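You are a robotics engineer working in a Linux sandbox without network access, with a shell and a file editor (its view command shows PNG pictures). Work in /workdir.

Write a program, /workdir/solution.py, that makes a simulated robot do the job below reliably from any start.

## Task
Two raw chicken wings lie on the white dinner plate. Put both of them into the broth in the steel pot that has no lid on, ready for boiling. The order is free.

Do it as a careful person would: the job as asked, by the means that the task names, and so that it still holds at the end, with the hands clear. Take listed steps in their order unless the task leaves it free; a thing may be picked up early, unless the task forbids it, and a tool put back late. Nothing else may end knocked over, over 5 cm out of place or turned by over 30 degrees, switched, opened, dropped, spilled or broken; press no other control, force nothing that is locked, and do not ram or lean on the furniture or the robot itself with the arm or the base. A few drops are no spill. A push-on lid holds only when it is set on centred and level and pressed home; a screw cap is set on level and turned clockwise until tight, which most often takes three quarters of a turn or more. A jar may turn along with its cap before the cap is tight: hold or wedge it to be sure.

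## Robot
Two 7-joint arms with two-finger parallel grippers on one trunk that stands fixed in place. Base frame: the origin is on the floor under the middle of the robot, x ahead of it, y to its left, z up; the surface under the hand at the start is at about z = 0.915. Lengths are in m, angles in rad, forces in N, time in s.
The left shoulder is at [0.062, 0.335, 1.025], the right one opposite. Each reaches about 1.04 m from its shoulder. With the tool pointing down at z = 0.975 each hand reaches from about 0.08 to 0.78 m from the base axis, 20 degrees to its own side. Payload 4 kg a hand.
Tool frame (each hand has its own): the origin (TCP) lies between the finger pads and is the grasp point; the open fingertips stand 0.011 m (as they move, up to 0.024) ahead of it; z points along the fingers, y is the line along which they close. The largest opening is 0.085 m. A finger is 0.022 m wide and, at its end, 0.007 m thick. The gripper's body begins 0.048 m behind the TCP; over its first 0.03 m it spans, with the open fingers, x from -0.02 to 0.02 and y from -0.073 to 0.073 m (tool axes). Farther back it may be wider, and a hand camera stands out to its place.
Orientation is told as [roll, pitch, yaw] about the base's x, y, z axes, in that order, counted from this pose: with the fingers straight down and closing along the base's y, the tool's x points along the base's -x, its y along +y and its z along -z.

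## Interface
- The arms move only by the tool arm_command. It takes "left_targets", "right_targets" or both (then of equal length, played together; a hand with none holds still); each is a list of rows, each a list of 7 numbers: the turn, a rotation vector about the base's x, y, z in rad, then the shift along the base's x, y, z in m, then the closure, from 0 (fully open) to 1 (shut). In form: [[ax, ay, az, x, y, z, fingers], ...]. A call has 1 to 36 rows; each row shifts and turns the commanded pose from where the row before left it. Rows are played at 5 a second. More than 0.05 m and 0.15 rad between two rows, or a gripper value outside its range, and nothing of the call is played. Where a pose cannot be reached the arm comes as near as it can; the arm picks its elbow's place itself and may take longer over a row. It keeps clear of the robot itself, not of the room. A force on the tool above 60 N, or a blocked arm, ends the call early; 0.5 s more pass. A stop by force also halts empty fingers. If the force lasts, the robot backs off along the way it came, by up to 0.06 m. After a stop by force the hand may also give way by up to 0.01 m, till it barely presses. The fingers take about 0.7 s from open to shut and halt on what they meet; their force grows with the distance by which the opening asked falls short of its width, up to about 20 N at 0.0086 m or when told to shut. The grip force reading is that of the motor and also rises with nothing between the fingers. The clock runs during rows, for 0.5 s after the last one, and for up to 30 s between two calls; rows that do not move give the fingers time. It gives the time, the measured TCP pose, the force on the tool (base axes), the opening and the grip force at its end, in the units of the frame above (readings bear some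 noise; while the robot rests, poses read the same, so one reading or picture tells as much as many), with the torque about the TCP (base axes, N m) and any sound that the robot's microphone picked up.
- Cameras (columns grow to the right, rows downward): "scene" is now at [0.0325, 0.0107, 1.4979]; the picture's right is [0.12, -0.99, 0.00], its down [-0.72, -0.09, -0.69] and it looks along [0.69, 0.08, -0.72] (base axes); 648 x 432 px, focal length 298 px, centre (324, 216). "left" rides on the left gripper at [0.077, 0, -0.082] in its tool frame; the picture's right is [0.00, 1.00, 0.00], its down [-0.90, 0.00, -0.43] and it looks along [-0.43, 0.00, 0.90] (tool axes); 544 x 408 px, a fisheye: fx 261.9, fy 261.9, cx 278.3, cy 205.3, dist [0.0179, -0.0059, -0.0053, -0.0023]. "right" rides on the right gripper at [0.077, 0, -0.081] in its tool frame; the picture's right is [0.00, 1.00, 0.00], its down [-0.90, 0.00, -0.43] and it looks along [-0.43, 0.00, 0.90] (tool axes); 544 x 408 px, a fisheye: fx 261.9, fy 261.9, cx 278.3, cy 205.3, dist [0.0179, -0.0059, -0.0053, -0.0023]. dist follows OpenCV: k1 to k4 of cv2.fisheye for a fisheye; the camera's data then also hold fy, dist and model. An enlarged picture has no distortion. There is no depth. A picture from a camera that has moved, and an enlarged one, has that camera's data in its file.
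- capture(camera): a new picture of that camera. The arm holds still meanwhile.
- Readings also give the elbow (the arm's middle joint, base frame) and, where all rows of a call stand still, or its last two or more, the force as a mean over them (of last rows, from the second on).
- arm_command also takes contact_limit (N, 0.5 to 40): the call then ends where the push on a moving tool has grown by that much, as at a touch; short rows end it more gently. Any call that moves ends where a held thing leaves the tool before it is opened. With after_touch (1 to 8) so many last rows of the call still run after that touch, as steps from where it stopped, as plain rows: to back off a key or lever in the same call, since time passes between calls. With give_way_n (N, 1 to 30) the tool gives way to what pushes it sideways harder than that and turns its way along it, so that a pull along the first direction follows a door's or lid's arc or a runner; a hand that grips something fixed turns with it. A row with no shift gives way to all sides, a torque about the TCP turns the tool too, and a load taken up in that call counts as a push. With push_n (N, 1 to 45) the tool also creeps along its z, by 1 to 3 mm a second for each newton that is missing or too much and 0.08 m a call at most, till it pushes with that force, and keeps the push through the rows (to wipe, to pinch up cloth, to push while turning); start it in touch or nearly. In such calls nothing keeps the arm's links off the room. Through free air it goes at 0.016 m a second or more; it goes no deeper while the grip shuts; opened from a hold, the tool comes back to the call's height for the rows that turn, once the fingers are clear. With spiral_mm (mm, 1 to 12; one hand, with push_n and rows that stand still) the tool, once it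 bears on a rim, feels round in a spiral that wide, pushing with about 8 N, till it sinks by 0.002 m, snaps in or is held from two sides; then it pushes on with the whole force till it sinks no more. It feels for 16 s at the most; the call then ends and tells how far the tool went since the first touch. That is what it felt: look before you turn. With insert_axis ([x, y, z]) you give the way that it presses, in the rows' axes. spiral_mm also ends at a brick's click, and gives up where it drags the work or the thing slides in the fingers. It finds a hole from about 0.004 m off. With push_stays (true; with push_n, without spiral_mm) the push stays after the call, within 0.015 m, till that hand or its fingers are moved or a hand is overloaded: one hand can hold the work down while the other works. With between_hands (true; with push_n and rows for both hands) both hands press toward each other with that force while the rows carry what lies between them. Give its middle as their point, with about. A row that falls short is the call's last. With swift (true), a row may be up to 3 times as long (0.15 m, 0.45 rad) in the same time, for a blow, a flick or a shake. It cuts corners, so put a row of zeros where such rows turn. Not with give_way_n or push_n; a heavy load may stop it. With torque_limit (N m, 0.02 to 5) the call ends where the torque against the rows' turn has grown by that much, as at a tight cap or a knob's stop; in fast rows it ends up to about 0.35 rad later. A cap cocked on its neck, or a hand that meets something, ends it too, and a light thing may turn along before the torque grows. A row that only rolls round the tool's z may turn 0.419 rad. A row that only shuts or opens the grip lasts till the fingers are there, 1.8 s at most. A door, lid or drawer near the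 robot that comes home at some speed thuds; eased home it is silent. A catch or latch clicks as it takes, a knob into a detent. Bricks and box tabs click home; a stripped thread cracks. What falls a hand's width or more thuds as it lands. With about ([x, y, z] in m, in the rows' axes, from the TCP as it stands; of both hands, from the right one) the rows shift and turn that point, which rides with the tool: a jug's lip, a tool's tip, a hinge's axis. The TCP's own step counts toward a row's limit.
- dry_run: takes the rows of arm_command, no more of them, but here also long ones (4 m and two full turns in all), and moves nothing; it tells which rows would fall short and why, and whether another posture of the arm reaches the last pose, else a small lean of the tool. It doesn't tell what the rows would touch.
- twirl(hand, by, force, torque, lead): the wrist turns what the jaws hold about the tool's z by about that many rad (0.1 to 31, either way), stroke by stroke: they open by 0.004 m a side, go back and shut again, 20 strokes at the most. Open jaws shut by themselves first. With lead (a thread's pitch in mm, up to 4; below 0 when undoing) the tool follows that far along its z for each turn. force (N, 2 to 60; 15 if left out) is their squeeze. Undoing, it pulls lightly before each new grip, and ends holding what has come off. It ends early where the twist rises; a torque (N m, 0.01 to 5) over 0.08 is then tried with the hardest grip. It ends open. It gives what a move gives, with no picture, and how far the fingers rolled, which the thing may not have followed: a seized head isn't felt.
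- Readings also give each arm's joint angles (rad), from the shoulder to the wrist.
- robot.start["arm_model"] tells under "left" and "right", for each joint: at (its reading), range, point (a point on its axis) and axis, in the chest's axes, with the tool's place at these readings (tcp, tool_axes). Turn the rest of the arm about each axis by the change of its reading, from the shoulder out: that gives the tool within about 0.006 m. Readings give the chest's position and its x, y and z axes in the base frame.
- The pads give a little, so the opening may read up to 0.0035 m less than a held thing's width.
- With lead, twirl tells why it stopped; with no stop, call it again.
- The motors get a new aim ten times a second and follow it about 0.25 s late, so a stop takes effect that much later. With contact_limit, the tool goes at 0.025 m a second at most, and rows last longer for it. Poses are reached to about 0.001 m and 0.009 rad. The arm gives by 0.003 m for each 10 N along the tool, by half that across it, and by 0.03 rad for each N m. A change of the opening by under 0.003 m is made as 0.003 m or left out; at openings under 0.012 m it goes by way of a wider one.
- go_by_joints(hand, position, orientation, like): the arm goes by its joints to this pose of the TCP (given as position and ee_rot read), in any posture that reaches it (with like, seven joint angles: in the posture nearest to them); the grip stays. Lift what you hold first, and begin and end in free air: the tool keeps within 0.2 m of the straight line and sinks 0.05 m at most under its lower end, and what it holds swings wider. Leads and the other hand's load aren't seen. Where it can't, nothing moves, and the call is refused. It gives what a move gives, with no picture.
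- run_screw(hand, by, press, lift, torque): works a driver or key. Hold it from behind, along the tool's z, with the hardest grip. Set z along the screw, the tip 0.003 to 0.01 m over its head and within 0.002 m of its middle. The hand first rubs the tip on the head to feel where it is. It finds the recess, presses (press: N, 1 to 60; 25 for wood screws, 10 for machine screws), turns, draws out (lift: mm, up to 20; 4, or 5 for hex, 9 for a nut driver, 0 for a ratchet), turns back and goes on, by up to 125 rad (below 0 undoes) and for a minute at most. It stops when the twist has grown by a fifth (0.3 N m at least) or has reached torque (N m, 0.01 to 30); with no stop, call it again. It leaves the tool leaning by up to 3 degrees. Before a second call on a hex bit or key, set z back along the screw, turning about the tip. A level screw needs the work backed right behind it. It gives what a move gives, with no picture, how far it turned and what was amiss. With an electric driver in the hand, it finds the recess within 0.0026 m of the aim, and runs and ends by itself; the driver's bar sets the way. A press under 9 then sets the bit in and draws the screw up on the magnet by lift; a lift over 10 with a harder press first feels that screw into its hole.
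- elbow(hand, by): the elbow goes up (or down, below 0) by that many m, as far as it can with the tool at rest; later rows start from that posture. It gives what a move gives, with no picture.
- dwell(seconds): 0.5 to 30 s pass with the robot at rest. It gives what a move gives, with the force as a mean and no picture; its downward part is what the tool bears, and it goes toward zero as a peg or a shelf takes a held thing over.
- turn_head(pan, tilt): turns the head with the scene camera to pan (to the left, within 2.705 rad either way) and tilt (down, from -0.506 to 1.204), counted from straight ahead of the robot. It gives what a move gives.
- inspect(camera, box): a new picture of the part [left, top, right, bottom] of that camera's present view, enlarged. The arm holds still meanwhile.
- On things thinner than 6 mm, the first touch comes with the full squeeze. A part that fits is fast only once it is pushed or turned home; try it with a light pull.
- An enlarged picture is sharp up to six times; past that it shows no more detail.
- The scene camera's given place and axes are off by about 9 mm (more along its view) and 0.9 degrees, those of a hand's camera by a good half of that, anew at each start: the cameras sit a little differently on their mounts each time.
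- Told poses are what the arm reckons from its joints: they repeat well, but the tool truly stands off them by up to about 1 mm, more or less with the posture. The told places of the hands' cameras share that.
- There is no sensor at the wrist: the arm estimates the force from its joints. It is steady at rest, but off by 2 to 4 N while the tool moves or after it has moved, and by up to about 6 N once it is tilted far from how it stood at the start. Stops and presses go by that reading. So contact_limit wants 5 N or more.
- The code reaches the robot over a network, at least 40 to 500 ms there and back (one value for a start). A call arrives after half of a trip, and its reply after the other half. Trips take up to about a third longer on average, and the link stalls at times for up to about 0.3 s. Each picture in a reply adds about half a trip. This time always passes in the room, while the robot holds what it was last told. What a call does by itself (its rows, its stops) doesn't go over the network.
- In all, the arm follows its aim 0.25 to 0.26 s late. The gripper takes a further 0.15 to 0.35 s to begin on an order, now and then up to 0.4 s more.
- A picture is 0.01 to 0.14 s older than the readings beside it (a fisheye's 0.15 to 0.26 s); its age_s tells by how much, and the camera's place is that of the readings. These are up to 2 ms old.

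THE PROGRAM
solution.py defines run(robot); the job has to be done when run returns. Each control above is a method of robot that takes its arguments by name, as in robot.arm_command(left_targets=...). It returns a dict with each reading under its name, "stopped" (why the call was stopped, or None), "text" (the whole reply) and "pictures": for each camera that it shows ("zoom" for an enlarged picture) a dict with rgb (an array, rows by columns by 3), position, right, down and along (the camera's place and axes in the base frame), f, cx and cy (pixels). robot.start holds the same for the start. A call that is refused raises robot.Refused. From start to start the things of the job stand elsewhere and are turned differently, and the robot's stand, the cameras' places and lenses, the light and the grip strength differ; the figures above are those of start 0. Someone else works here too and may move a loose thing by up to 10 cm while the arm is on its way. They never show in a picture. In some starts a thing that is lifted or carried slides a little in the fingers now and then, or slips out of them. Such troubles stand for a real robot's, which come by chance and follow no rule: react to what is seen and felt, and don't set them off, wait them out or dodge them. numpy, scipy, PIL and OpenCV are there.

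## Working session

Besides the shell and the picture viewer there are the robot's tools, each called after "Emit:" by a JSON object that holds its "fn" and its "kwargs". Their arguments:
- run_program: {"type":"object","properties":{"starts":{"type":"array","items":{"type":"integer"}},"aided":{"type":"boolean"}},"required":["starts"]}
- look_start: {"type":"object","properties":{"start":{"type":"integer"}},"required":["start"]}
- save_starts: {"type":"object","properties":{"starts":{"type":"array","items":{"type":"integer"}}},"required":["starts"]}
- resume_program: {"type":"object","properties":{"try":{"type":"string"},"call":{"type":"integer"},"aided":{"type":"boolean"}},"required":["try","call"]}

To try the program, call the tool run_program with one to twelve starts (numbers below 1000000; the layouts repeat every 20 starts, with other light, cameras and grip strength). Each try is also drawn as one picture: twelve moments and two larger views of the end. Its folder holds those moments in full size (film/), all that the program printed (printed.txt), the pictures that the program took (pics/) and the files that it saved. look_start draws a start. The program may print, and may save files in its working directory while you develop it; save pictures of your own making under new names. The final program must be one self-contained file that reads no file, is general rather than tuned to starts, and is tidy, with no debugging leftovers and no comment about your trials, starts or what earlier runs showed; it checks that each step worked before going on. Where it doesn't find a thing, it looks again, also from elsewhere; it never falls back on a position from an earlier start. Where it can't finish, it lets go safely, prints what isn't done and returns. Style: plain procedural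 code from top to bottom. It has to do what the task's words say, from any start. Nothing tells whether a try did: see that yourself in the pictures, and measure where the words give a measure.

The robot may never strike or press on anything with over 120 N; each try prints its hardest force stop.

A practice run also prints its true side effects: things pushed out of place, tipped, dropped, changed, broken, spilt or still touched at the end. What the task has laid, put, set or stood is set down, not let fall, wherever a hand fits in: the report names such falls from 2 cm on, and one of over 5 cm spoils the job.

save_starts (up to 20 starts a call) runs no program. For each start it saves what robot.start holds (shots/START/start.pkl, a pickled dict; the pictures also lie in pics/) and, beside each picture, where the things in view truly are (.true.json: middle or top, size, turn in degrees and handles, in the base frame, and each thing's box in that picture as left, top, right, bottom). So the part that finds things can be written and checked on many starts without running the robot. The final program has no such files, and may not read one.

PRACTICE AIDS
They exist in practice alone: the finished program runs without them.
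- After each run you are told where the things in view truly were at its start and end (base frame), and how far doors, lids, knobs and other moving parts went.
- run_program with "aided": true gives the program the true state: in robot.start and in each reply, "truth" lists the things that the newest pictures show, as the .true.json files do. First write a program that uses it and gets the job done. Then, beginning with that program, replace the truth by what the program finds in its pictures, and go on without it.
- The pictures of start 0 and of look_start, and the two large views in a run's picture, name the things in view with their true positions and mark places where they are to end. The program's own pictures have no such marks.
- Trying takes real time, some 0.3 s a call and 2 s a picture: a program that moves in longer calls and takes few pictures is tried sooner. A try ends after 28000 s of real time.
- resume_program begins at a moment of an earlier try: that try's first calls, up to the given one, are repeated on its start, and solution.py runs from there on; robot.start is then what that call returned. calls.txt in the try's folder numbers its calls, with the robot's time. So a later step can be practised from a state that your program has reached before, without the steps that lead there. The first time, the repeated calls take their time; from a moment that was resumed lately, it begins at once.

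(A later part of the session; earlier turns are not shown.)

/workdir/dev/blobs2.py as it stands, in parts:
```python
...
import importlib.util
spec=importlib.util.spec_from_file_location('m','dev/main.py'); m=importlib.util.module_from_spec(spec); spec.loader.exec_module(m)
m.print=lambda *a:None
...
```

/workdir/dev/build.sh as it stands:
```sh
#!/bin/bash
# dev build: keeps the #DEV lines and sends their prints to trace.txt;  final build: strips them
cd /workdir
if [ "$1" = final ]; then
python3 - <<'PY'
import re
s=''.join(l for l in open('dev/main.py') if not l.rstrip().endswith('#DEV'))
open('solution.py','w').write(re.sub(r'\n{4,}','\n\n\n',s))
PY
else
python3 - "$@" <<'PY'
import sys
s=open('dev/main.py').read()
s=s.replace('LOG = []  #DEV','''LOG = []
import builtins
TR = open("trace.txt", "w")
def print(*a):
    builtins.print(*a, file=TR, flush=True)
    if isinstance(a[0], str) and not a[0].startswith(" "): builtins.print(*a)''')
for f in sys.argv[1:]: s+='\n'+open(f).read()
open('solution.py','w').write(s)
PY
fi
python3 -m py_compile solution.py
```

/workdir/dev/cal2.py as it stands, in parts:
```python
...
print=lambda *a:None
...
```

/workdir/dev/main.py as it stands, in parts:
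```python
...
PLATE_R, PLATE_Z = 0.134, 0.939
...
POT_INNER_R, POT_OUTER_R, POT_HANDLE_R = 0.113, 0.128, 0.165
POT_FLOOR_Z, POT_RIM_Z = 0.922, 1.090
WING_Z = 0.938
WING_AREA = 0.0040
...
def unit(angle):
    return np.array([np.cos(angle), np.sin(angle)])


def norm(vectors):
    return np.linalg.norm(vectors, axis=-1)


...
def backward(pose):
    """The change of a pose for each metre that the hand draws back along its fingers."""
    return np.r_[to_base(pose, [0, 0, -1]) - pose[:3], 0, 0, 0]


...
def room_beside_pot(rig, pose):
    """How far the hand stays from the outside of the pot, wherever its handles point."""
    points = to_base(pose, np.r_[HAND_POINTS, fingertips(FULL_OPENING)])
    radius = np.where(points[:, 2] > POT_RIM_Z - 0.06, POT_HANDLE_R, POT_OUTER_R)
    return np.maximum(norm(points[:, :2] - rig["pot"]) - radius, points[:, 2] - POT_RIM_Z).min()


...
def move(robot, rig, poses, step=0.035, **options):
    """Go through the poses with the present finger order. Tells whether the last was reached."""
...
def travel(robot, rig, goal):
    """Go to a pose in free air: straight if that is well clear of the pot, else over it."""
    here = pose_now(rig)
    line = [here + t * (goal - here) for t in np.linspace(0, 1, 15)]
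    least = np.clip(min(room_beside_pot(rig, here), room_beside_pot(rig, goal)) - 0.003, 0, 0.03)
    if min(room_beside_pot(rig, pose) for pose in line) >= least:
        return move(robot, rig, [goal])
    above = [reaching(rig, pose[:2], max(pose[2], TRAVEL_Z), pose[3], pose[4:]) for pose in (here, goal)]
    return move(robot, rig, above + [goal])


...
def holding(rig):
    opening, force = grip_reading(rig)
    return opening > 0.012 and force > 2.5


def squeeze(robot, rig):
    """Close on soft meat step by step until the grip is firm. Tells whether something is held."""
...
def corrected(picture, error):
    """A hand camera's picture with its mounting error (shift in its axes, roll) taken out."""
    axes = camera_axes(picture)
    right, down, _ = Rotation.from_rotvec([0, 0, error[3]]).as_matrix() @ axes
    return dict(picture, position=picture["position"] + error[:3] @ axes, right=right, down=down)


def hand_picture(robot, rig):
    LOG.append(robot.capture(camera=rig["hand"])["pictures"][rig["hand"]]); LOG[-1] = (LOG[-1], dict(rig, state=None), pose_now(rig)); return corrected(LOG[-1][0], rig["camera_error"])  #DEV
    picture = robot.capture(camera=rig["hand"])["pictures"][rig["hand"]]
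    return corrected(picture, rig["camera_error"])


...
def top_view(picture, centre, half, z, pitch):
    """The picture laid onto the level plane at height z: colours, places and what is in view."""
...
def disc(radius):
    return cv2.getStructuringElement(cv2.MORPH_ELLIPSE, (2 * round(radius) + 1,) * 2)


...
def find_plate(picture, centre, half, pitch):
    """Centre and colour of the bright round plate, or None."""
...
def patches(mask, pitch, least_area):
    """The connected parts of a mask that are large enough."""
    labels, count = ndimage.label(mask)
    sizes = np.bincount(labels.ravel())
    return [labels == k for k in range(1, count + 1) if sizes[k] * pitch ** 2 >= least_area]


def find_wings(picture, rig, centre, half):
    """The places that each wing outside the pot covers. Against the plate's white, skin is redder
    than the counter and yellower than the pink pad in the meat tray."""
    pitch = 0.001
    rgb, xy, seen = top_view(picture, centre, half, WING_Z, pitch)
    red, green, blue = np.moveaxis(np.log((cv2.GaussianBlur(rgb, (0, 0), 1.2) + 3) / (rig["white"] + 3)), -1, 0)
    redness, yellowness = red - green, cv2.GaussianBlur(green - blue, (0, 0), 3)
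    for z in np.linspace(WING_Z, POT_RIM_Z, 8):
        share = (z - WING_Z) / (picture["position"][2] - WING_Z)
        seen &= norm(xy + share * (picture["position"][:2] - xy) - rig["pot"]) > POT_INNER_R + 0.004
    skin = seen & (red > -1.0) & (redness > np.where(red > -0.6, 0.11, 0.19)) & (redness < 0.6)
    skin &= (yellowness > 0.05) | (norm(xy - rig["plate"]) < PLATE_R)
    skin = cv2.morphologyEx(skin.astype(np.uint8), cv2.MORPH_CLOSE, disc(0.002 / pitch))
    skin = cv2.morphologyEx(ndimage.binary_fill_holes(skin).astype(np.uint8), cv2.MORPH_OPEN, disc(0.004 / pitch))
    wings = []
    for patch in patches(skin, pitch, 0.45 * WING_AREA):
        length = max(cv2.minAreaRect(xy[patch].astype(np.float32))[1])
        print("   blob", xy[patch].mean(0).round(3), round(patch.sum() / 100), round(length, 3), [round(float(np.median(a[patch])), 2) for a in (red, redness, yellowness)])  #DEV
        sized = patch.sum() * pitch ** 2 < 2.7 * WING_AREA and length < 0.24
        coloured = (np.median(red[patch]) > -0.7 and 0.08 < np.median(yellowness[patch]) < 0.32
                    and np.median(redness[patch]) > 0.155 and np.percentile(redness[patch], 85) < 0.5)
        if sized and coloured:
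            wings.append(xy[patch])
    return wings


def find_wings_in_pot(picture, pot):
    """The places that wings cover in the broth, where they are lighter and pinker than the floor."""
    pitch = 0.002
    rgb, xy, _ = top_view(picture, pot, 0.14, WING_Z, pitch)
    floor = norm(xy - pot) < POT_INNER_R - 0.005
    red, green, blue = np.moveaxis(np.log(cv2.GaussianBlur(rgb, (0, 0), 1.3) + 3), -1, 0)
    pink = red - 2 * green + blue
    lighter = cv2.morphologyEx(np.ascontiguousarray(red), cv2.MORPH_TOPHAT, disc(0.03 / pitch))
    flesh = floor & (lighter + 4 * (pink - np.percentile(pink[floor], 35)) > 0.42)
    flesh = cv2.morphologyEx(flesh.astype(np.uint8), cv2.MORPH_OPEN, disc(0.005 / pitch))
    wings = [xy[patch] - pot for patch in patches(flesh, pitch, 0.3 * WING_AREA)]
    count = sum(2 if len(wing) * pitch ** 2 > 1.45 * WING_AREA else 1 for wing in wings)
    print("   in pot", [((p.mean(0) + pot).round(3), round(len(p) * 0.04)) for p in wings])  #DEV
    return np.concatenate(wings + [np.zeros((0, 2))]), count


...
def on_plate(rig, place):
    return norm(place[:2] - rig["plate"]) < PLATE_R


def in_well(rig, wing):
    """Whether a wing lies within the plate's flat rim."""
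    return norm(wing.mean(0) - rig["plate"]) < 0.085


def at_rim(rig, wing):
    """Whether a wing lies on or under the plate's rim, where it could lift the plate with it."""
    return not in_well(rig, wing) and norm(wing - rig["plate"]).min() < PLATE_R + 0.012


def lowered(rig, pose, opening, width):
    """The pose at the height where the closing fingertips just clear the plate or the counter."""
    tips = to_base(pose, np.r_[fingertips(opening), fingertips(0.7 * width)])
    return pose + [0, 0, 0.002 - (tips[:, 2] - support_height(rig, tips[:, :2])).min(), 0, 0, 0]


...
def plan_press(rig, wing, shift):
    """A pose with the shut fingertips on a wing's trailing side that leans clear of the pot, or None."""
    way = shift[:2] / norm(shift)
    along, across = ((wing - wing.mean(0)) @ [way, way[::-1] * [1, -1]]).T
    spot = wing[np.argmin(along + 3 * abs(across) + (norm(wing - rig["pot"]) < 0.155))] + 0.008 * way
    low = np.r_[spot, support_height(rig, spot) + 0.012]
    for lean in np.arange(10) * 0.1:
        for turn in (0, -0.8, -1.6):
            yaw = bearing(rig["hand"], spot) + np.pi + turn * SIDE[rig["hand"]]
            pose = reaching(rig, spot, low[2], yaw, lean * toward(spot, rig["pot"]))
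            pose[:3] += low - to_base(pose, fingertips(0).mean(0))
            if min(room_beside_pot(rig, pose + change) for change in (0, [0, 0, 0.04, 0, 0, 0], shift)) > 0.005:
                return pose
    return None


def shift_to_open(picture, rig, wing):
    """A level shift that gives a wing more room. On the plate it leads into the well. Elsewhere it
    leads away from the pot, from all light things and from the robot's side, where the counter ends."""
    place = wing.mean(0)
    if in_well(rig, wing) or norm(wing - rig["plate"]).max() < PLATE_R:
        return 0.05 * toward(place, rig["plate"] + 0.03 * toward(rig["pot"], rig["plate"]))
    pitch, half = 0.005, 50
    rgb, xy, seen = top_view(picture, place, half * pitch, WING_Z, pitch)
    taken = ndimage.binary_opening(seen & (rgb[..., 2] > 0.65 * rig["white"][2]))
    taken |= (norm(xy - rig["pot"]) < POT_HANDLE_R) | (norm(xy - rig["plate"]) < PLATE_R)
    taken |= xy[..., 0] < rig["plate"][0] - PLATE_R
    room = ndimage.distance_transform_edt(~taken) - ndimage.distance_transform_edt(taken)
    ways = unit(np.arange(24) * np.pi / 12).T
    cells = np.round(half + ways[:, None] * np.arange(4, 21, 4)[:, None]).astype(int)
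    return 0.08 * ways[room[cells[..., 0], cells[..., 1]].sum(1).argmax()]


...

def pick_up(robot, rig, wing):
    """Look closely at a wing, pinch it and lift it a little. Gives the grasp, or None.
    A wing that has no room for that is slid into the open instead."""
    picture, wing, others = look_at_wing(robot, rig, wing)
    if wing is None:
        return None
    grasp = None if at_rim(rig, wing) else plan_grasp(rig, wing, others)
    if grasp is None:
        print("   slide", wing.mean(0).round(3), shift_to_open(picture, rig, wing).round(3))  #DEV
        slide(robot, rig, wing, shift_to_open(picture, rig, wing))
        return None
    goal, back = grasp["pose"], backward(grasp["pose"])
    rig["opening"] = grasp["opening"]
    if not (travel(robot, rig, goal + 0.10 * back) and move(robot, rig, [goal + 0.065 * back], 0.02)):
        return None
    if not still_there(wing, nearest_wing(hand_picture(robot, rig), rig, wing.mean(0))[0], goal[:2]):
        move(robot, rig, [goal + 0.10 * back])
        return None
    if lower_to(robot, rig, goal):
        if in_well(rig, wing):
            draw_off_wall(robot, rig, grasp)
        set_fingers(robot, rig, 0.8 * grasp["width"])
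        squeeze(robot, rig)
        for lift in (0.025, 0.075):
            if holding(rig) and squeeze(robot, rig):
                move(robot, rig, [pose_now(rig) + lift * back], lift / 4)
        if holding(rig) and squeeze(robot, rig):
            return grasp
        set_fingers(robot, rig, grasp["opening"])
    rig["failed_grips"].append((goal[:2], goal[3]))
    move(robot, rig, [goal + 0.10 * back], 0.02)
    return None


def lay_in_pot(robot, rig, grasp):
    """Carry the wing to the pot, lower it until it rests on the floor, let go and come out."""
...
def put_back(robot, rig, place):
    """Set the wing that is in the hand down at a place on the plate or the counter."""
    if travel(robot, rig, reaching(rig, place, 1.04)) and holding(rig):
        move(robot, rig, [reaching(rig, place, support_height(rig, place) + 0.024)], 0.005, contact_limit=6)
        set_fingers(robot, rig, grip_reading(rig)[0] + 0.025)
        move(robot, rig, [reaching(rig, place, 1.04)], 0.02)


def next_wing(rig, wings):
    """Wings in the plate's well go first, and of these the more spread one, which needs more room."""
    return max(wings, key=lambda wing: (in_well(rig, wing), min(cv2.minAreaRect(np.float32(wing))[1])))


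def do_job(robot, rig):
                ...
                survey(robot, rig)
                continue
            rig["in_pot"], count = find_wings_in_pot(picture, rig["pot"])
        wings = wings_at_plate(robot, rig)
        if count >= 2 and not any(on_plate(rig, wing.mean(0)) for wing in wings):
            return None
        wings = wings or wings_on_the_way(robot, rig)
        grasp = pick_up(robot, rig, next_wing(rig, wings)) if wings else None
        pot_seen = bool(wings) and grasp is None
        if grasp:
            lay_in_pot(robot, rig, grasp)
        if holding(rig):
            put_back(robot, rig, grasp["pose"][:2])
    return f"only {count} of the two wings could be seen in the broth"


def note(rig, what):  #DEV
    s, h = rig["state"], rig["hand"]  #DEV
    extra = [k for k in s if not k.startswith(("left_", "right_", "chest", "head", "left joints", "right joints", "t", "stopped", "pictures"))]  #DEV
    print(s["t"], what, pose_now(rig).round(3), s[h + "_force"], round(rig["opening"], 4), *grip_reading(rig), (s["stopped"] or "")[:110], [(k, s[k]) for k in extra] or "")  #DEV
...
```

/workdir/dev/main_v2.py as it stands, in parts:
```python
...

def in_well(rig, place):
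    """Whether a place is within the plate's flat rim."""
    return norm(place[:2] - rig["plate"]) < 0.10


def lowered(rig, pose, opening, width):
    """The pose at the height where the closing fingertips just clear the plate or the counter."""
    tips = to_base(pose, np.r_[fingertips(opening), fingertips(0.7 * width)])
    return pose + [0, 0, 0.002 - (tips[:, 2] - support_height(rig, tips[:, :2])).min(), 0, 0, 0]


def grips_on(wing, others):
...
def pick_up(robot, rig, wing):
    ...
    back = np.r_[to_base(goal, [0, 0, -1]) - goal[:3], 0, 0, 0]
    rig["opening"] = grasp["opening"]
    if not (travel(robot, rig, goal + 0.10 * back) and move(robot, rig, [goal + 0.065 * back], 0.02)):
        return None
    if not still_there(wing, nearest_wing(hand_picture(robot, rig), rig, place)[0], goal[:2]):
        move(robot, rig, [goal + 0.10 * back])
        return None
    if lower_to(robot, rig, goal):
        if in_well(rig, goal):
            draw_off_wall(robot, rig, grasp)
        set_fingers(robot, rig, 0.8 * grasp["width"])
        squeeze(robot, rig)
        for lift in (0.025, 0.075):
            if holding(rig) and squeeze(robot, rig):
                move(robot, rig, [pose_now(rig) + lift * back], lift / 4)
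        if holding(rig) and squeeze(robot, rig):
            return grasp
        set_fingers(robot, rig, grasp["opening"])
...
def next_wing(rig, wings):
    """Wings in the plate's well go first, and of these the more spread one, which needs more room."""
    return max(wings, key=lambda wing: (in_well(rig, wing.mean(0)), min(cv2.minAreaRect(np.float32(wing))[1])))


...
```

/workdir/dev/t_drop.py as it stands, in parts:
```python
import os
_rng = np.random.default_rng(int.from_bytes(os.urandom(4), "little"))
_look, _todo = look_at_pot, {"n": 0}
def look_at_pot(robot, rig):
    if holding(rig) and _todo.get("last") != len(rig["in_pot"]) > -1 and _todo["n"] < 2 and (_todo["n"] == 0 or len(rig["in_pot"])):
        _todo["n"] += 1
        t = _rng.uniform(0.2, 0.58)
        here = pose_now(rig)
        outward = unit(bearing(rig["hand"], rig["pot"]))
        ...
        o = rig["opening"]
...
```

View /workdir/dev/o.png

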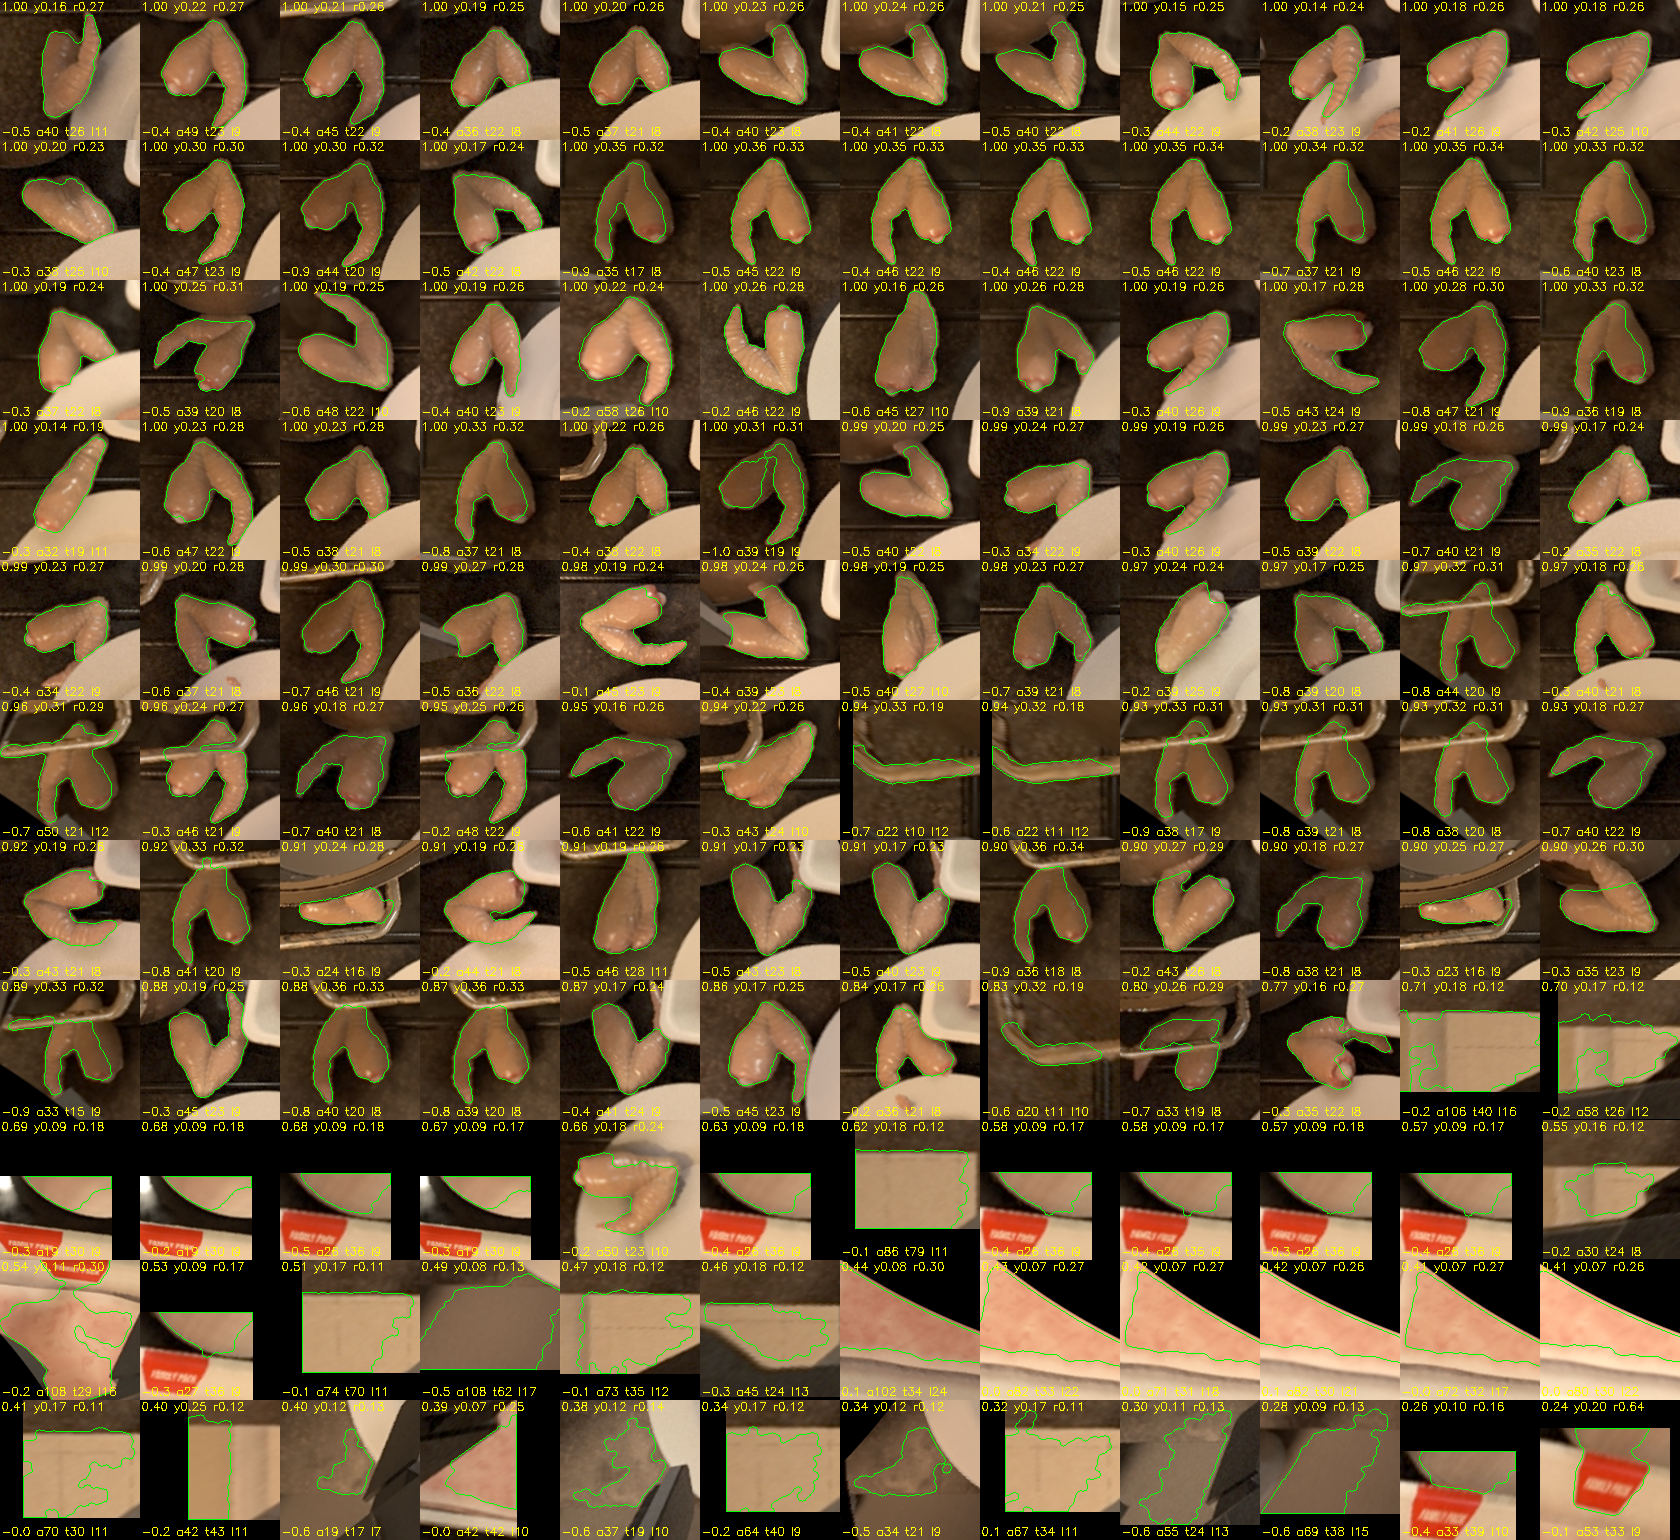

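```bash
cd /workdir && python3 - <<'PY'
s=open('dev/main.py').read()
def rep(a,b):
    global s
    assert s.count(a)==1,(s.count(a),a)
    s=s.replace(a,b)
a=s.index('def find_wings(picture'); b=s.index('def find_wings_in_pot')
s=s[:a]+'''def find_wings(picture, rig, centre, half):
    """The places that each wing outside the pot covers. A wing is redder than the plate. Beside the
    plate it also has to be yellower than the meat tray's pad and to stand out from the dark counter."""
    pitch = 0.001
    rgb, xy, seen = top_view(picture, centre, half, WING_Z, pitch)
    red, green, blue = np.moveaxis(np.log((cv2.GaussianBlur(rgb, (0, 0), 1.2) + 3) / (rig["white"] + 3)), -1, 0)
    redness, yellowness = red - green, cv2.GaussianBlur(green - blue, (0, 0), 3)
    plate = norm(xy - rig["plate"]) < PLATE_R + 0.003
    for z in np.linspace(WING_Z, POT_RIM_Z, 8):
        share = (z - WING_Z) / (picture["position"][2] - WING_Z)
        seen &= norm(xy + share * (picture["position"][:2] - xy) - rig["pot"]) > POT_OUTER_R
    skin = seen & (red > -1.2) & (redness > np.where(red > -0.6, 0.11, 0.19)) & (redness < 0.6)
    skin &= plate | (yellowness > 0.05)
    skin = cv2.morphologyEx(skin.astype(np.uint8), cv2.MORPH_CLOSE, disc(0.002 / pitch))
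    skin = cv2.morphologyEx(ndimage.binary_fill_holes(skin).astype(np.uint8), cv2.MORPH_OPEN, disc(0.004 / pitch))
    wings = []
    for patch in patches(skin, pitch, 0.45 * WING_AREA):
        around = abs(ndimage.distance_transform_edt(~patch) * pitch - 0.006) < 0.002
        stands_out = np.mean((plate | (red < np.median(red[patch]) - 0.3))[around]) > 0.75
        sized = patch.sum() * pitch ** 2 < 2.7 * WING_AREA and ndimage.distance_transform_edt(patch).max() * pitch > 0.013
        coloured = 0.15 < np.median(redness[patch]) < 0.45 and np.mean((plate | (yellowness > 0.115))[patch]) > 0.5
        print("   blob", xy[patch].mean(0).round(3), round(patch.sum() / 100), stands_out, sized, coloured, [round(float(np.median(a[patch])), 2) for a in (red, redness, yellowness)])  #DEV
        if stands_out and sized and coloured:
            wings.append(xy[patch])
    return wings


'''+s[b:]
a=s.index('def in_well(rig'); b=s.index('def lowered(')
s=s[:a]+'''def in_well(rig, place):
    """Whether a place is within the plate's flat rim."""
    return norm(place[:2] - rig["plate"]) < 0.10


def under_rim(rig, wing):
    """Whether a wing lies so close beside the plate that a part of it may be under the rim."""
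    return not on_plate(rig, wing.mean(0)) and norm(wing - rig["plate"]).min() < PLATE_R + 0.012


'''+s[b:]
rep('''    if in_well(rig, wing) or norm(wing - rig["plate"]).max() < PLATE_R:
        return 0.05 * toward''','''    if on_plate(rig, place):
        return 0.03 * toward''')
rep('''    spot = wing[np.argmin(along + 3 * abs(across) + (norm(wing - rig["pot"]) < 0.155))] + 0.008 * way
''','''    awkward = (norm(wing - rig["pot"]) < 0.155) | (abs(norm(wing - rig["plate"]) - 0.115) < 0.025)
    spot = wing[np.argmin(along + 3 * abs(across) + awkward)] + 0.008 * way
''')
rep('None if at_rim(rig, wing) else','None if under_rim(rig, wing) else')
rep('''        if in_well(rig, wing):
            draw_off_wall''','''        if in_well(rig, goal):
            draw_off_wall''')
rep('(in_well(rig, wing), min(','(in_well(rig, wing.mean(0)), min(')
rep('''        if holding(rig) and squeeze(robot, rig):
            return grasp
        set_fingers''','''        if holding(rig) and squeeze(robot, rig):
            if not (on_rim and plate_came_along(robot, rig)):
                return grasp
            move(robot, rig, [goal + 0.004 * back], 0.01)
        set_fingers''')
rep('''    goal, back = grasp["pose"], backward(grasp["pose"])
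''','''    goal, back = grasp["pose"], backward(grasp["pose"])
    on_rim = on_plate(rig, wing.mean(0)) and norm(wing - rig["plate"]).max() > PLATE_R - 0.01
''')
rep('''def pick_up(robot, rig, wing):''','''def plate_came_along(robot, rig):
    """Whether the plate no longer lies level in its place after a wing was lifted from its rim."""
    plate = find_plate(hand_picture(robot, rig), rig["plate"], 0.3, 0.002)
    return plate is None or norm(plate[0] - rig["plate"]) > 0.012


def pick_up(robot, rig, wing):''')
a=s.index('        pot_seen = bool(wings) and grasp is None'); b=s.index('    return f"only {count}')
s=s[:a]+'''        pot_seen = bool(wings)
        if grasp is None:
            continue
        # A grip taken on the plate's rim is shallow: such a wing is set down in the well and gripped anew.
        shallow = grasp["pose"][2] > WING_Z + 0.012 and not in_well(rig, grasp["pose"])
        if not shallow:
            lay_in_pot(robot, rig, grasp)
            pot_seen = False
        if holding(rig):
            put_back(robot, rig, rig["plate"] if shallow else grasp["pose"][:2])
'''+s[b:]
open('dev/main.py','w').write(s)
PY
cat > dev/chk.py <<'EOF'
import pickle,sys,numpy as np,cv2,glob
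from multiprocessing import Pool
sys.path.insert(0,'dev')
import importlib.util
def load(p):
    spec=importlib.util.spec_from_file_location('m',p); m=importlib.util.module_from_spec(spec); spec.loader.exec_module(m); m.print=lambda *a:None; return m
m=load('dev/main.py'); o=load('dev/main_v2.py'); norm=m.norm
def one(f):
    L=pickle.load(open(f,'rb')); out=[]; last=[]; sc=[]
    for i,(p,rig,pose) in enumerate(L):
        if rig.get('white') is None or norm(pose[:2]-rig['pot'])<0.1 or i<4: continue
        if any(norm(pose-q)<0.02 for q in last[-4:]) and i>24: continue
        last.append(pose); p=m.corrected(p,rig['camera_error'])
        c=pose[:2]+[0.03,0]
        a=m.find_wings(p,rig,c,0.25); b=o.find_wings(p,rig,c,0.25)
        d=lambda W:[(w.mean(0).round(3).tolist(),len(w)//100) for w in W]
        if len(a)!=len(b) or any(abs(len(x)-len(y))>600 for x,y in zip(a,b)): out.append(f'{f[5:18]} {i} z{pose[2]:.2f} rp{[round(float(norm(w.mean(0)-rig["plate"])),2) for w in a+b]} new {d(a)} old {d(b)}')
    return out
if __name__=='__main__':
    fs=[f for r in sys.argv[1:] for f in sorted(glob.glob(f'runs/{r}_*/log.pkl'))]
    for l in sum(Pool(2).map(one,fs),[]): print(l)
EOF
python3 dev/chk.py 008 010 011 020 | cut -c1-170 | awk '{k=$1; if (n[k]++<7) print}'
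```

```text
011_start27/l 8 z1.07 rp[0.05, 0.05, 0.21] new [([0.415, -0.117], 44)] old [([0.415, -0.117], 44), ([0.541, -0.006], 21)]
011_start27/l 16 z1.16 rp[0.22] new [([0.537, 0.007], 23)] old []
011_start27/l 18 z1.16 rp[0.21] new [([0.536, 0.006], 22)] old []
011_start27/l 22 z1.16 rp[0.21] new [([0.536, 0.007], 23)] old []
011_start27/l 24 z1.16 rp[0.22] new [([0.538, 0.007], 25)] old []
011_start28/l 16 z1.01 rp[0.19] new [([0.51, 0.054], 39)] old []
011_start28/l 18 z1.16 rp[0.2, 0.19] new [([0.509, 0.054], 46)] old [([0.503, 0.055], 37)]
011_start28/l 27 z1.16 rp[0.19, 0.19, 0.41] new [([0.507, 0.049], 43)] old [([0.507, 0.049], 41), ([0.772, -0.103], 24)]
011_start28/l 30 z1.16 rp[0.19, 0.19, 0.41] new [([0.507, 0.048], 43)] old [([0.507, 0.048], 41), ([0.77, -0.101], 22)]
011_start28/l 34 z1.00 rp[0.19, 0.18] new [([0.51, 0.05], 50)] old [([0.502, 0.045], 41)]
011_start32/l 15 z1.00 rp[0.18, 0.18] new [([0.529, 0.036], 44)] old [([0.531, 0.043], 37)]
011_start32/l 17 z1.16 rp[0.18, 0.18, 0.46] new [([0.534, 0.035], 44)] old [([0.533, 0.035], 43), ([0.788, -0.197], 18)]
011_start32/l 31 z1.01 rp[0.17] new [([0.525, 0.062], 39)] old []
011_start32/l 42 z1.16 rp[0.18, 0.18, 0.4] new [([0.528, 0.074], 37)] old [([0.528, 0.074], 35), ([0.774, -0.033], 25)]
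011_start32/l 46 z1.16 rp[0.18, 0.18, 0.39] new [([0.528, 0.074], 38)] old [([0.528, 0.074], 36), ([0.763, -0.026], 20)]
011_start32/l 47 z1.15 rp[0.18, 0.19] new [([0.531, 0.071], 43)] old [([0.538, 0.073], 50)]
020_start101/ 7 z1.15 rp[0.05, 0.24, 0.05] new [([0.412, -0.114], 42), ([0.476, 0.089], 35)] old [([0.412, -0.114], 42)]
020_start101/ 13 z1.15 rp[0.24] new [([0.477, 0.09], 35)] old []
020_start101/ 14 z1.20 rp[0.24] new [([0.479, 0.091], 43)] old []
020_start101/ 15 z1.20 rp[0.24] new [([0.477, 0.095], 47)] old []
020_start101/ 16 z1.20 rp[0.23, 0.49] new [([0.483, 0.078], 26)] old [([0.802, -0.334], 82)]
020_start101/ 17 z1.09 rp[0.32, 0.49] new [] old [([0.648, -0.269], 80), ([0.797, -0.335], 48)]
020_start101/ 18 z1.15 rp[0.24] new [([0.476, 0.089], 40)] old []
020_start102/ 16 z1.15 rp[0.18] new [([0.457, 0.081], 39)] old []
020_start102/ 18 z1.10 rp[0.18] new [([0.456, 0.084], 38)] old []
020_start102/ 21 z1.10 rp[0.18] new [([0.457, 0.084], 39)] old []
020_start102/ 22 z1.15 rp[0.18] new [([0.456, 0.081], 38)] old []
020_start102/ 24 z1.10 rp[0.18] new [([0.456, 0.083], 40)] old []
020_start102/ 33 z1.10 rp[0.18] new [([0.456, 0.083], 38)] old []
020_start104/ 15 z1.15 rp[0.14] new [] old [([0.443, -0.003], 49)]
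020_start104/ 21 z1.15 rp[0.16] new [] old [([0.513, 0.172], 53)]
020_start105/ 14 z1.10 rp[0.24] new [([0.524, 0.113], 34)] old []
020_start105/ 16 z1.10 rp[0.25] new [([0.524, 0.114], 33)] old []
020_start105/ 19 z1.15 rp[0.23] new [([0.518, 0.098], 37)] old []
020_start105/ 20 z1.20 rp[0.23, 0.23, 0.26] new [([0.52, 0.096], 32)] old [([0.521, 0.093], 29), ([0.607, -0.149], 88)]
020_start105/ 23 z1.20 rp[0.23, 0.26] new [] old [([0.522, 0.093], 32), ([0.602, -0.152], 75)]
020_start105/ 46 z1.15 rp[0.22] new [([0.515, 0.085], 37)] old []
020_start105/ 50 z1.20 rp[0.22, 0.22, 0.26] new [([0.518, 0.081], 32)] old [([0.519, 0.081], 32), ([0.603, -0.148], 81)]
020_start106/ 4 z1.07 rp[0.05, 0.05, 0.05, 0.05, 0.23] new [([0.312, -0.022], 44), ([0.414, -0.019], 44)] old [([0.312, -0.022], 44), ([0.414, -0.019], 44), ([0.58, -0.1]
020_start106/ 9 z1.02 rp[0.05, 0.19, 0.05, 0.19, 0.27] new [([0.414, -0.017], 46), ([0.538, 0.048], 19)] old [([0.414, -0.017], 46), ([0.539, 0.048], 18), ([0.619, -0.098
020_start106/ 26 z1.20 rp[0.25, 0.25, 0.25] new [([0.422, 0.244], 56)] old [([0.423, 0.244], 51), ([0.598, -0.106], 56)]
020_start107/ 23 z1.15 rp[0.24] new [([0.428, 0.124], 20)] old []
020_start108/ 24 z1.15 rp[0.2] new [([0.456, 0.099], 44)] old []
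```

```bash
cd /workdir && python3 - <<'PY'
s=open('dev/main.py').read()
def rep(a,b):
    global s
    assert s.count(a)==1,(s.count(a),a)
    s=s.replace(a,b)
rep('''    """Go to a pose in free air: straight if that is well clear of the pot, else over it."""
''','''    """Go to a pose in free air: straight if the way is short or high and clear of the pot, else over it."""
''')
rep('''    if min(room_beside_pot(rig, pose) for pose in line) >= least:
''','''    short_or_high = norm((goal - here)[:2]) < 0.17 or min(here[2], goal[2]) > POT_RIM_Z + 0.045
    if short_or_high and min(room_beside_pot(rig, pose) for pose in line) >= least:
''')
open('dev/main.py','w').write(s)
PY
cat > dev/t_move.py <<'EOF'
import os
_rng2 = np.random.default_rng(int.from_bytes(os.urandom(4), "little"))
def _off(): return _rng2.uniform(0.05, 0.10) * unit(_rng2.uniform(0, 6.28))
_lay, _pick, _survey, _left = lay_in_pot, pick_up, survey, {"pick": 2}
def lay_in_pot(robot, rig, grasp):
    d = _off(); rig["pot"] = rig["pot"] + d; print("TEST pot off", d.round(2))
    return _lay(robot, rig, grasp)
def pick_up(robot, rig, wing):
    if _left["pick"]:
        _left["pick"] -= 1
        d = _off(); rig["plate"] = rig["plate"] + d; wing = wing + d; print("TEST plate off", d.round(2))
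    return _pick(robot, rig, wing)
def survey(robot, rig):
    ok = _survey(robot, rig)
    rig["plate"] = rig["plate"] + _off(); rig["pot"] = rig["pot"] + _off() * [1, 0.5]
    print("TEST survey off", rig["plate"].round(2), rig["pot"].round(2))
    return ok
EOF
dev/build.sh dev/t_move.py
```

```text
(no output)
```

Emit:
{"fn": "run_program", "kwargs": {"starts": [5001,5002,5003,5004,5005]}}

```text
start 5001: the program ran to its end; ended at 133 s after 73 calls; force stops 0; side effects: none; picture: runs/021_start5001/film.png
truly, at the start (base frame, m): chicken wing middle [0.414, -0.12, 0.938]; stock pot middle [0.68, 0.033, 1.003], turned -90.0 degrees; chicken wing middle [0.317, -0.122, 0.936]; dinner plate middle [0.36, -0.12, 0.927], turned -90.0 degrees; salt canister lid middle [0.789, 0.327, 1.06], turned -28.0 degrees; trivet middle [0.62, 0.64, 0.924], turned -90.0 degrees; red salt canister middle [0.789, 0.327, 0.989], turned -28.0 degrees
truly, at the end (base frame, m): stock pot middle [0.68, 0.033, 1.003], turned -90.0 degrees; dinner plate middle [0.36, -0.12, 0.927], turned -90.0 degrees; foam meat tray middle [0.623, -0.281, 0.938], turned -97.0 degrees; soaked meat pad middle [0.622, -0.283, 0.922], its own corners [[0.566, -0.141, 0.921], [0.529, -0.397, 0.921], [0.669, -0.42, 0.928], [0.708, -0.168, 0.925]], 100% lying open; salt canister lid middle [0.789, 0.327, 1.06], turned -28.0 degrees
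truly, parts that move: top pantry drawers pan drawer slides from 0 (shut) to 475 (open) mm: 0 at the start, 0 to 0 on the way, 0 at the end; left rear knob turns from 180 (shut) to 0 (open) degrees: 180 at the start, 180 to 180 on the way, 180 at the end; left front knob turns from 180 (shut) to 0 (open) degrees: 180 at the start, 180 to 180 on the way, 180 at the end; timer start button slides from 0 (shut) to 4 (open) mm: -0 at the start, -0 to -0 on the way, -0 at the end; middle pantry drawers pan drawer slides from 0 (shut) to 475 (open) mm: 0 at the start, 0 to 0 on the way, 0 at the end
TEST survey off [ 0.4  -0.19] [0.74 0.05]
TEST plate off [-0.06 -0.04]
TEST pot off [-0.07  0.  ]
TEST plate off [0.08 0.02]
TEST pot off [-0.01 -0.06]
Both wings lie in the broth.

start 5002: the program ran to its end; ended at 188 s after 106 calls; force stops 0; side effects: none; picture: runs/021_start5002/film.png
truly, at the start (base frame, m): chicken wing middle [0.414, -0.07, 0.938]; stock pot middle [0.68, 0.083, 1.003], turned -90.0 degrees; chicken wing middle [0.317, -0.072, 0.936]; dinner plate middle [0.36, -0.07, 0.927], turned -90.0 degrees; foam meat tray middle [0.623, -0.231, 0.938], turned -97.0 degrees; soaked meat pad middle [0.622, -0.233, 0.922], its own corners [[0.566, -0.091, 0.921], [0.529, -0.347, 0.921], [0.669, -0.37, 0.928], [0.708, -0.118, 0.925]], 100% lying open; top pantry drawers pan drawer middle [0.447, -0.13, 0.782], slid to 0.0 (shut 0.0, open 0.475); tongs middle [0.656, -0.595, 0.93], turned 0.0 degrees
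truly, at the end (base frame, m): stock pot middle [0.68, 0.083, 1.003], turned -90.0 degrees; salt canister lid middle [0.789, 0.377, 1.06], turned -28.0 degrees; foam meat tray middle [0.623, -0.231, 0.938], turned -97.0 degrees; soaked meat pad middle [0.622, -0.233, 0.922], its own corners [[0.566, -0.091, 0.921], [0.529, -0.347, 0.921], [0.669, -0.37, 0.928], [0.708, -0.118, 0.925]], 100% lying open; dinner plate middle [0.361, -0.07, 0.927], turned -90.0 degrees
truly, parts that move: top pantry drawers pan drawer slides from 0 (shut) to 475 (open) mm: 0 at the start, 0 to 0 on the way, 0 at the end; left rear knob turns from 180 (shut) to 0 (open) degrees: 180 at the start, 180 to 180 on the way, 180 at the end; left front knob turns from 180 (shut) to 0 (open) degrees: 180 at the start, 180 to 180 on the way, 180 at the end; middle pantry drawers pan drawer slides from 0 (shut) to 475 (open) mm: 0 at the start, 0 to 0 on the way, 0 at the end; timer start button slides from 0 (shut) to 4 (open) mm: -0 at the start, -0 to -0 on the way, -0 at the end; hob timer dial turns from 0 (shut) to 300 (open) degrees: 0 at the start, 0 to 0 on the way, 0 at the end
TEST survey off [ 0.38 -0.14] [0.61 0.07]
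TEST plate off [-0.07  0.01]
TEST pot off [-0.08 -0.01]
TEST plate off [0.07 0.02]
TEST pot off [ 0.03 -0.09]
TEST pot off [0.05 0.04]
Both wings lie in the broth.

start 5003: the program ran to its end; ended at 145 s after 74 calls; force stops 0; side effects: none; picture: runs/021_start5003/film.png
truly, at the start (base frame, m): chicken wing middle [0.414, -0.02, 0.938]; stock pot middle [0.68, 0.133, 1.003], turned -90.0 degrees; chicken wing middle [0.317, -0.022, 0.936]; foam meat tray middle [0.623, -0.181, 0.938], turned -97.0 degrees; soaked meat pad middle [0.622, -0.183, 0.922], its own corners [[0.566, -0.041, 0.921], [0.529, -0.297, 0.921], [0.669, -0.32, 0.928], [0.708, -0.068, 0.925]], 100% lying open; dinner plate middle [0.36, -0.02, 0.927], turned -90.0 degrees; tongs middle [0.656, -0.545, 0.93], turned 0.0 degrees; top pantry drawers pan drawer middle [0.447, -0.08, 0.782], slid to 0.0 (shut 0.0, open 0.475)
truly, at the end (base frame, m): stock pot middle [0.68, 0.133, 1.003], turned -90.0 degrees; salt canister lid middle [0.789, 0.427, 1.06], turned -28.0 degrees; dinner plate middle [0.36, -0.02, 0.927], turned -90.0 degrees; tongs middle [0.656, -0.545, 0.93], turned 0.0 degrees
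truly, parts that move: top pantry drawers pan drawer slides from 0 (shut) to 475 (open) mm: 0 at the start, 0 to 0 on the way, 0 at the end; left front knob turns from 180 (shut) to 0 (open) degrees: 180 at the start, 180 to 180 on the way, 180 at the end; left rear knob turns from 180 (shut) to 0 (open) degrees: 180 at the start, 180 to 180 on the way, 180 at the end; middle pantry drawers pan drawer slides from 0 (shut) to 475 (open) mm: 0 at the start, 0 to 0 on the way, 0 at the end; timer start button slides from 0 (shut) to 4 (open) mm: -0 at the start, -0 to -0 on the way, -0 at the end
TEST survey off [0.34 0.07] [0.69 0.2 ]
TEST plate off [0.07 0.04]
TEST pot off [-0.01 -0.05]
TEST plate off [-0.07 -0.03]
TEST pot off [-0.06 -0.07]
Both wings lie in the broth.

start 5004: the program ran to its end; ended at 122 s after 73 calls; force stops 0; side effects: none; picture: runs/021_start5004/film.png
truly, at the start (base frame, m): chicken wing middle [0.414, -0.12, 0.938]; stock pot middle [0.68, 0.033, 1.003], turned -90.0 degrees; chicken wing middle [0.317, -0.122, 0.936]; dinner plate middle [0.36, -0.12, 0.927], turned -90.0 degrees; salt canister lid middle [0.789, 0.327, 1.06], turned -28.0 degrees; trivet middle [0.62, 0.64, 0.924], turned -90.0 degrees; red salt canister middle [0.789, 0.327, 0.989], turned -28.0 degrees
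truly, at the end (base frame, m): stock pot middle [0.68, 0.033, 1.003], turned -90.0 degrees; dinner plate middle [0.36, -0.12, 0.927], turned -90.0 degrees; foam meat tray middle [0.623, -0.281, 0.938], turned -97.0 degrees; soaked meat pad middle [0.622, -0.283, 0.922], its own corners [[0.566, -0.141, 0.921], [0.529, -0.397, 0.921], [0.669, -0.42, 0.928], [0.708, -0.168, 0.925]], 100% lying open; salt canister lid middle [0.789, 0.327, 1.06], turned -28.0 degrees
truly, parts that move: top pantry drawers pan drawer slides from 0 (shut) to 475 (open) mm: 0 at the start, 0 to 0 on the way, 0 at the end; left rear knob turns from 180 (shut) to 0 (open) degrees: 180 at the start, 180 to 180 on the way, 180 at the end; left front knob turns from 180 (shut) to 0 (open) degrees: 180 at the start, 180 to 180 on the way, 180 at the end; timer start button slides from 0 (shut) to 4 (open) mm: -0 at the start, -0 to -0 on the way, -0 at the end; middle pantry drawers pan drawer slides from 0 (shut) to 475 (open) mm: 0 at the start, 0 to 0 on the way, 0 at the end
TEST survey off [ 0.26 -0.08] [0.75 0.02]
TEST plate off [-0.07 -0.03]
TEST pot off [-0.04 -0.05]
TEST plate off [0.04 0.03]
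TEST pot off [-0.02  0.09]
Both wings lie in the broth.

start 5005: the program ran to its end; ended at 128 s after 72 calls; force stops 0; side effects: none; picture: runs/021_start5005/film.png
truly, at the start (base frame, m): chicken wing middle [0.414, -0.07, 0.938]; stock pot middle [0.68, 0.083, 1.003], turned -90.0 degrees; chicken wing middle [0.317, -0.072, 0.936]; dinner plate middle [0.36, -0.07, 0.927], turned -90.0 degrees; salt canister lid middle [0.789, 0.377, 1.06], turned -28.0 degrees; red salt canister middle [0.789, 0.377, 0.989], turned -28.0 degrees
truly, at the end (base frame, m): stock pot middle [0.68, 0.083, 1.003], turned -90.0 degrees; salt canister lid middle [0.789, 0.377, 1.06], turned -28.0 degrees; foam meat tray middle [0.623, -0.231, 0.938], turned -97.0 degrees; soaked meat pad middle [0.622, -0.233, 0.922], its own corners [[0.566, -0.091, 0.921], [0.529, -0.347, 0.921], [0.669, -0.37, 0.928], [0.708, -0.118, 0.925]], 100% lying open; dinner plate middle [0.36, -0.07, 0.927], turned -90.0 degrees
truly, parts that move: top pantry drawers pan drawer slides from 0 (shut) to 475 (open) mm: 0 at the start, 0 to 0 on the way, 0 at the end; left rear knob turns from 180 (shut) to 0 (open) degrees: 180 at the start, 180 to 180 on the way, 180 at the end; left front knob turns from 180 (shut) to 0 (open) degrees: 180 at the start, 180 to 180 on the way, 180 at the end; timer start button slides from 0 (shut) to 4 (open) mm: -0 at the start, -0 to -0 on the way, -0 at the end; middle pantry drawers pan drawer slides from 0 (shut) to 475 (open) mm: 0 at the start, 0 to 0 on the way, 0 at the end
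TEST survey off [0.41 0.  ] [0.74 0.1 ]
TEST plate off [-0.07 -0.04]
TEST pot off [-0.    0.05]
TEST plate off [-0.04 -0.04]
TEST pot off [-0.07 -0.  ]
Both wings lie in the broth.
```

```bash
cd /workdir && python3 dev/summ.py 021; dev/build.sh dev/t_drop.py
```

```text
021_start5001 132.6 TEST survey off [ 0.4 -0.19] [0.74 0.05] pot[] TEST plate off [-0.06 -0.04] g(0.267,-0.145)>(0.327,-0.104)>(0.327,-0.107) TEST pot off [-0.07 0. ] touch0.95 pot[39] TEST plate off [0.08 0.02] g(0.417,-0.113)>(0.416,-0.113) TEST pot off [-0.01 -0.06] touch0.95 pot[28, 39] Both win
021_start5002 188.2 TEST survey off [ 0.38 -0.14] [0.61 0.07] pot[] TEST plate off [-0.07 0.01] g(0.243,-0.068)>(0.326,-0.053)>(0.327,-0.048) TEST pot off [-0.08 -0.01] touch0.95 pot[27] TEST plate off [0.07 0.02] g(0.418,-0.064)>(0.414,-0.069) TEST pot off [ 0.03 -0.09] pot[38] g(0.41,-0.071)>(0.41,-0.067) TEST pot off [0.05 0.04] touch0.95 pot[25, 39] Both win
021_start5003 145.2 TEST survey off [0.34 0.07] [0.69 0.2 ] pot[] TEST plate off [0.07 0.04] g(0.394,0.042)>(0.415,-0.017)>(0.415,-0.017) TEST pot off [-0.01 -0.05] touch0.95 pot[45] TEST plate off [-0.07 -0.03] g(0.261,-0.027)>(0.325,-0.006)>(0.325,-0.002) TEST pot off [-0.06 -0.07] touch0.947 pot[45, 38] Both win
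021_start5004 121.8 TEST survey off [ 0.26 -0.08] [0.75 0.02] pot[] TEST plate off [-0.07 -0.03] g(0.257,-0.132)>(0.326,-0.107)>(0.324,-0.101) TEST pot off [-0.04 -0.05] touch0.95 pot[44] TEST plate off [0.04 0.03] g(0.414,-0.119)>(0.414,-0.12) TEST pot off [-0.02 0.09] touch0.95 pot[39, 40] Both win
021_start5005 127.7 TEST survey off [0.41 0. ] [0.74 0.1 ] pot[] TEST plate off [-0.07 -0.04] g(0.25,-0.093)>(0.324,-0.054)>(0.325,-0.053) TEST pot off [-0. 0.05] touch0.95 pot[41] TEST plate off [-0.04 -0.04] g(0.375,-0.105)>(0.413,-0.064)>(0.413,-0.066) TEST pot off [-0.07 -0. ] touch0.95 pot[27, 39] Both win
```

```bash
cd /workdir && grep -A14 "pot off \[ 0.03" runs/021_start5002/trace.txt | cut -c1-220
```

```text
TEST pot off [ 0.03 -0.09]
108.4 move [ 0.686  0.012  1.2    2.669  0.493 -0.245] [-1.3, 0.3, -3.4] 0.0348 0.038 12.4  
   pot ring 0.26 [0.683 0.082] 0.12
109.7 move [ 0.687  0.013  1.2    2.669  0.49  -0.252] [-1.7, 0.1, -3.0] 0.0348 0.038 12.4  
   pot ring 0.27 [0.682 0.082] 0.12
111.0 move [ 0.687  0.012  1.229  2.676  0.536 -0.269] [-1.1, 0.2, -3.8] 0.0348 0.038 12.1  
   pot ring 0.25 [0.679 0.096] 0.13
   pot ring 0.2 [0.701 0.055] 0.14
112.3 move [ 0.686  0.013  1.232  2.671  0.547 -0.283] [-0.7, -2.0, -4.5] 0.0348 0.038 12.9  
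   pot ring 0.25 [0.679 0.09 ] 0.13
   pot ring 0.21 [0.703 0.055] 0.15
116.4 move [ 0.414 -0.068  1.04   2.297  0.003 -0.   ] [-2.3, -0.1, -0.6] 0.0348 0.038 13.0  
121.0 move [ 0.414 -0.069  0.948  2.295  0.006 -0.   ] [-2.8, -0.4, 1.9] 0.0348 0.038 12.4  
122.3 fingers [ 0.414 -0.069  0.947  2.295 -0.004 -0.   ] [-3.1, -2.5, -0.4] 0.063 0.0628 0.0  
124.1 move [ 0.414 -0.069  1.04   2.295  0.004  0.003] [-0.4, -1.1, -1.1] 0.063 0.0632 0.0  
```

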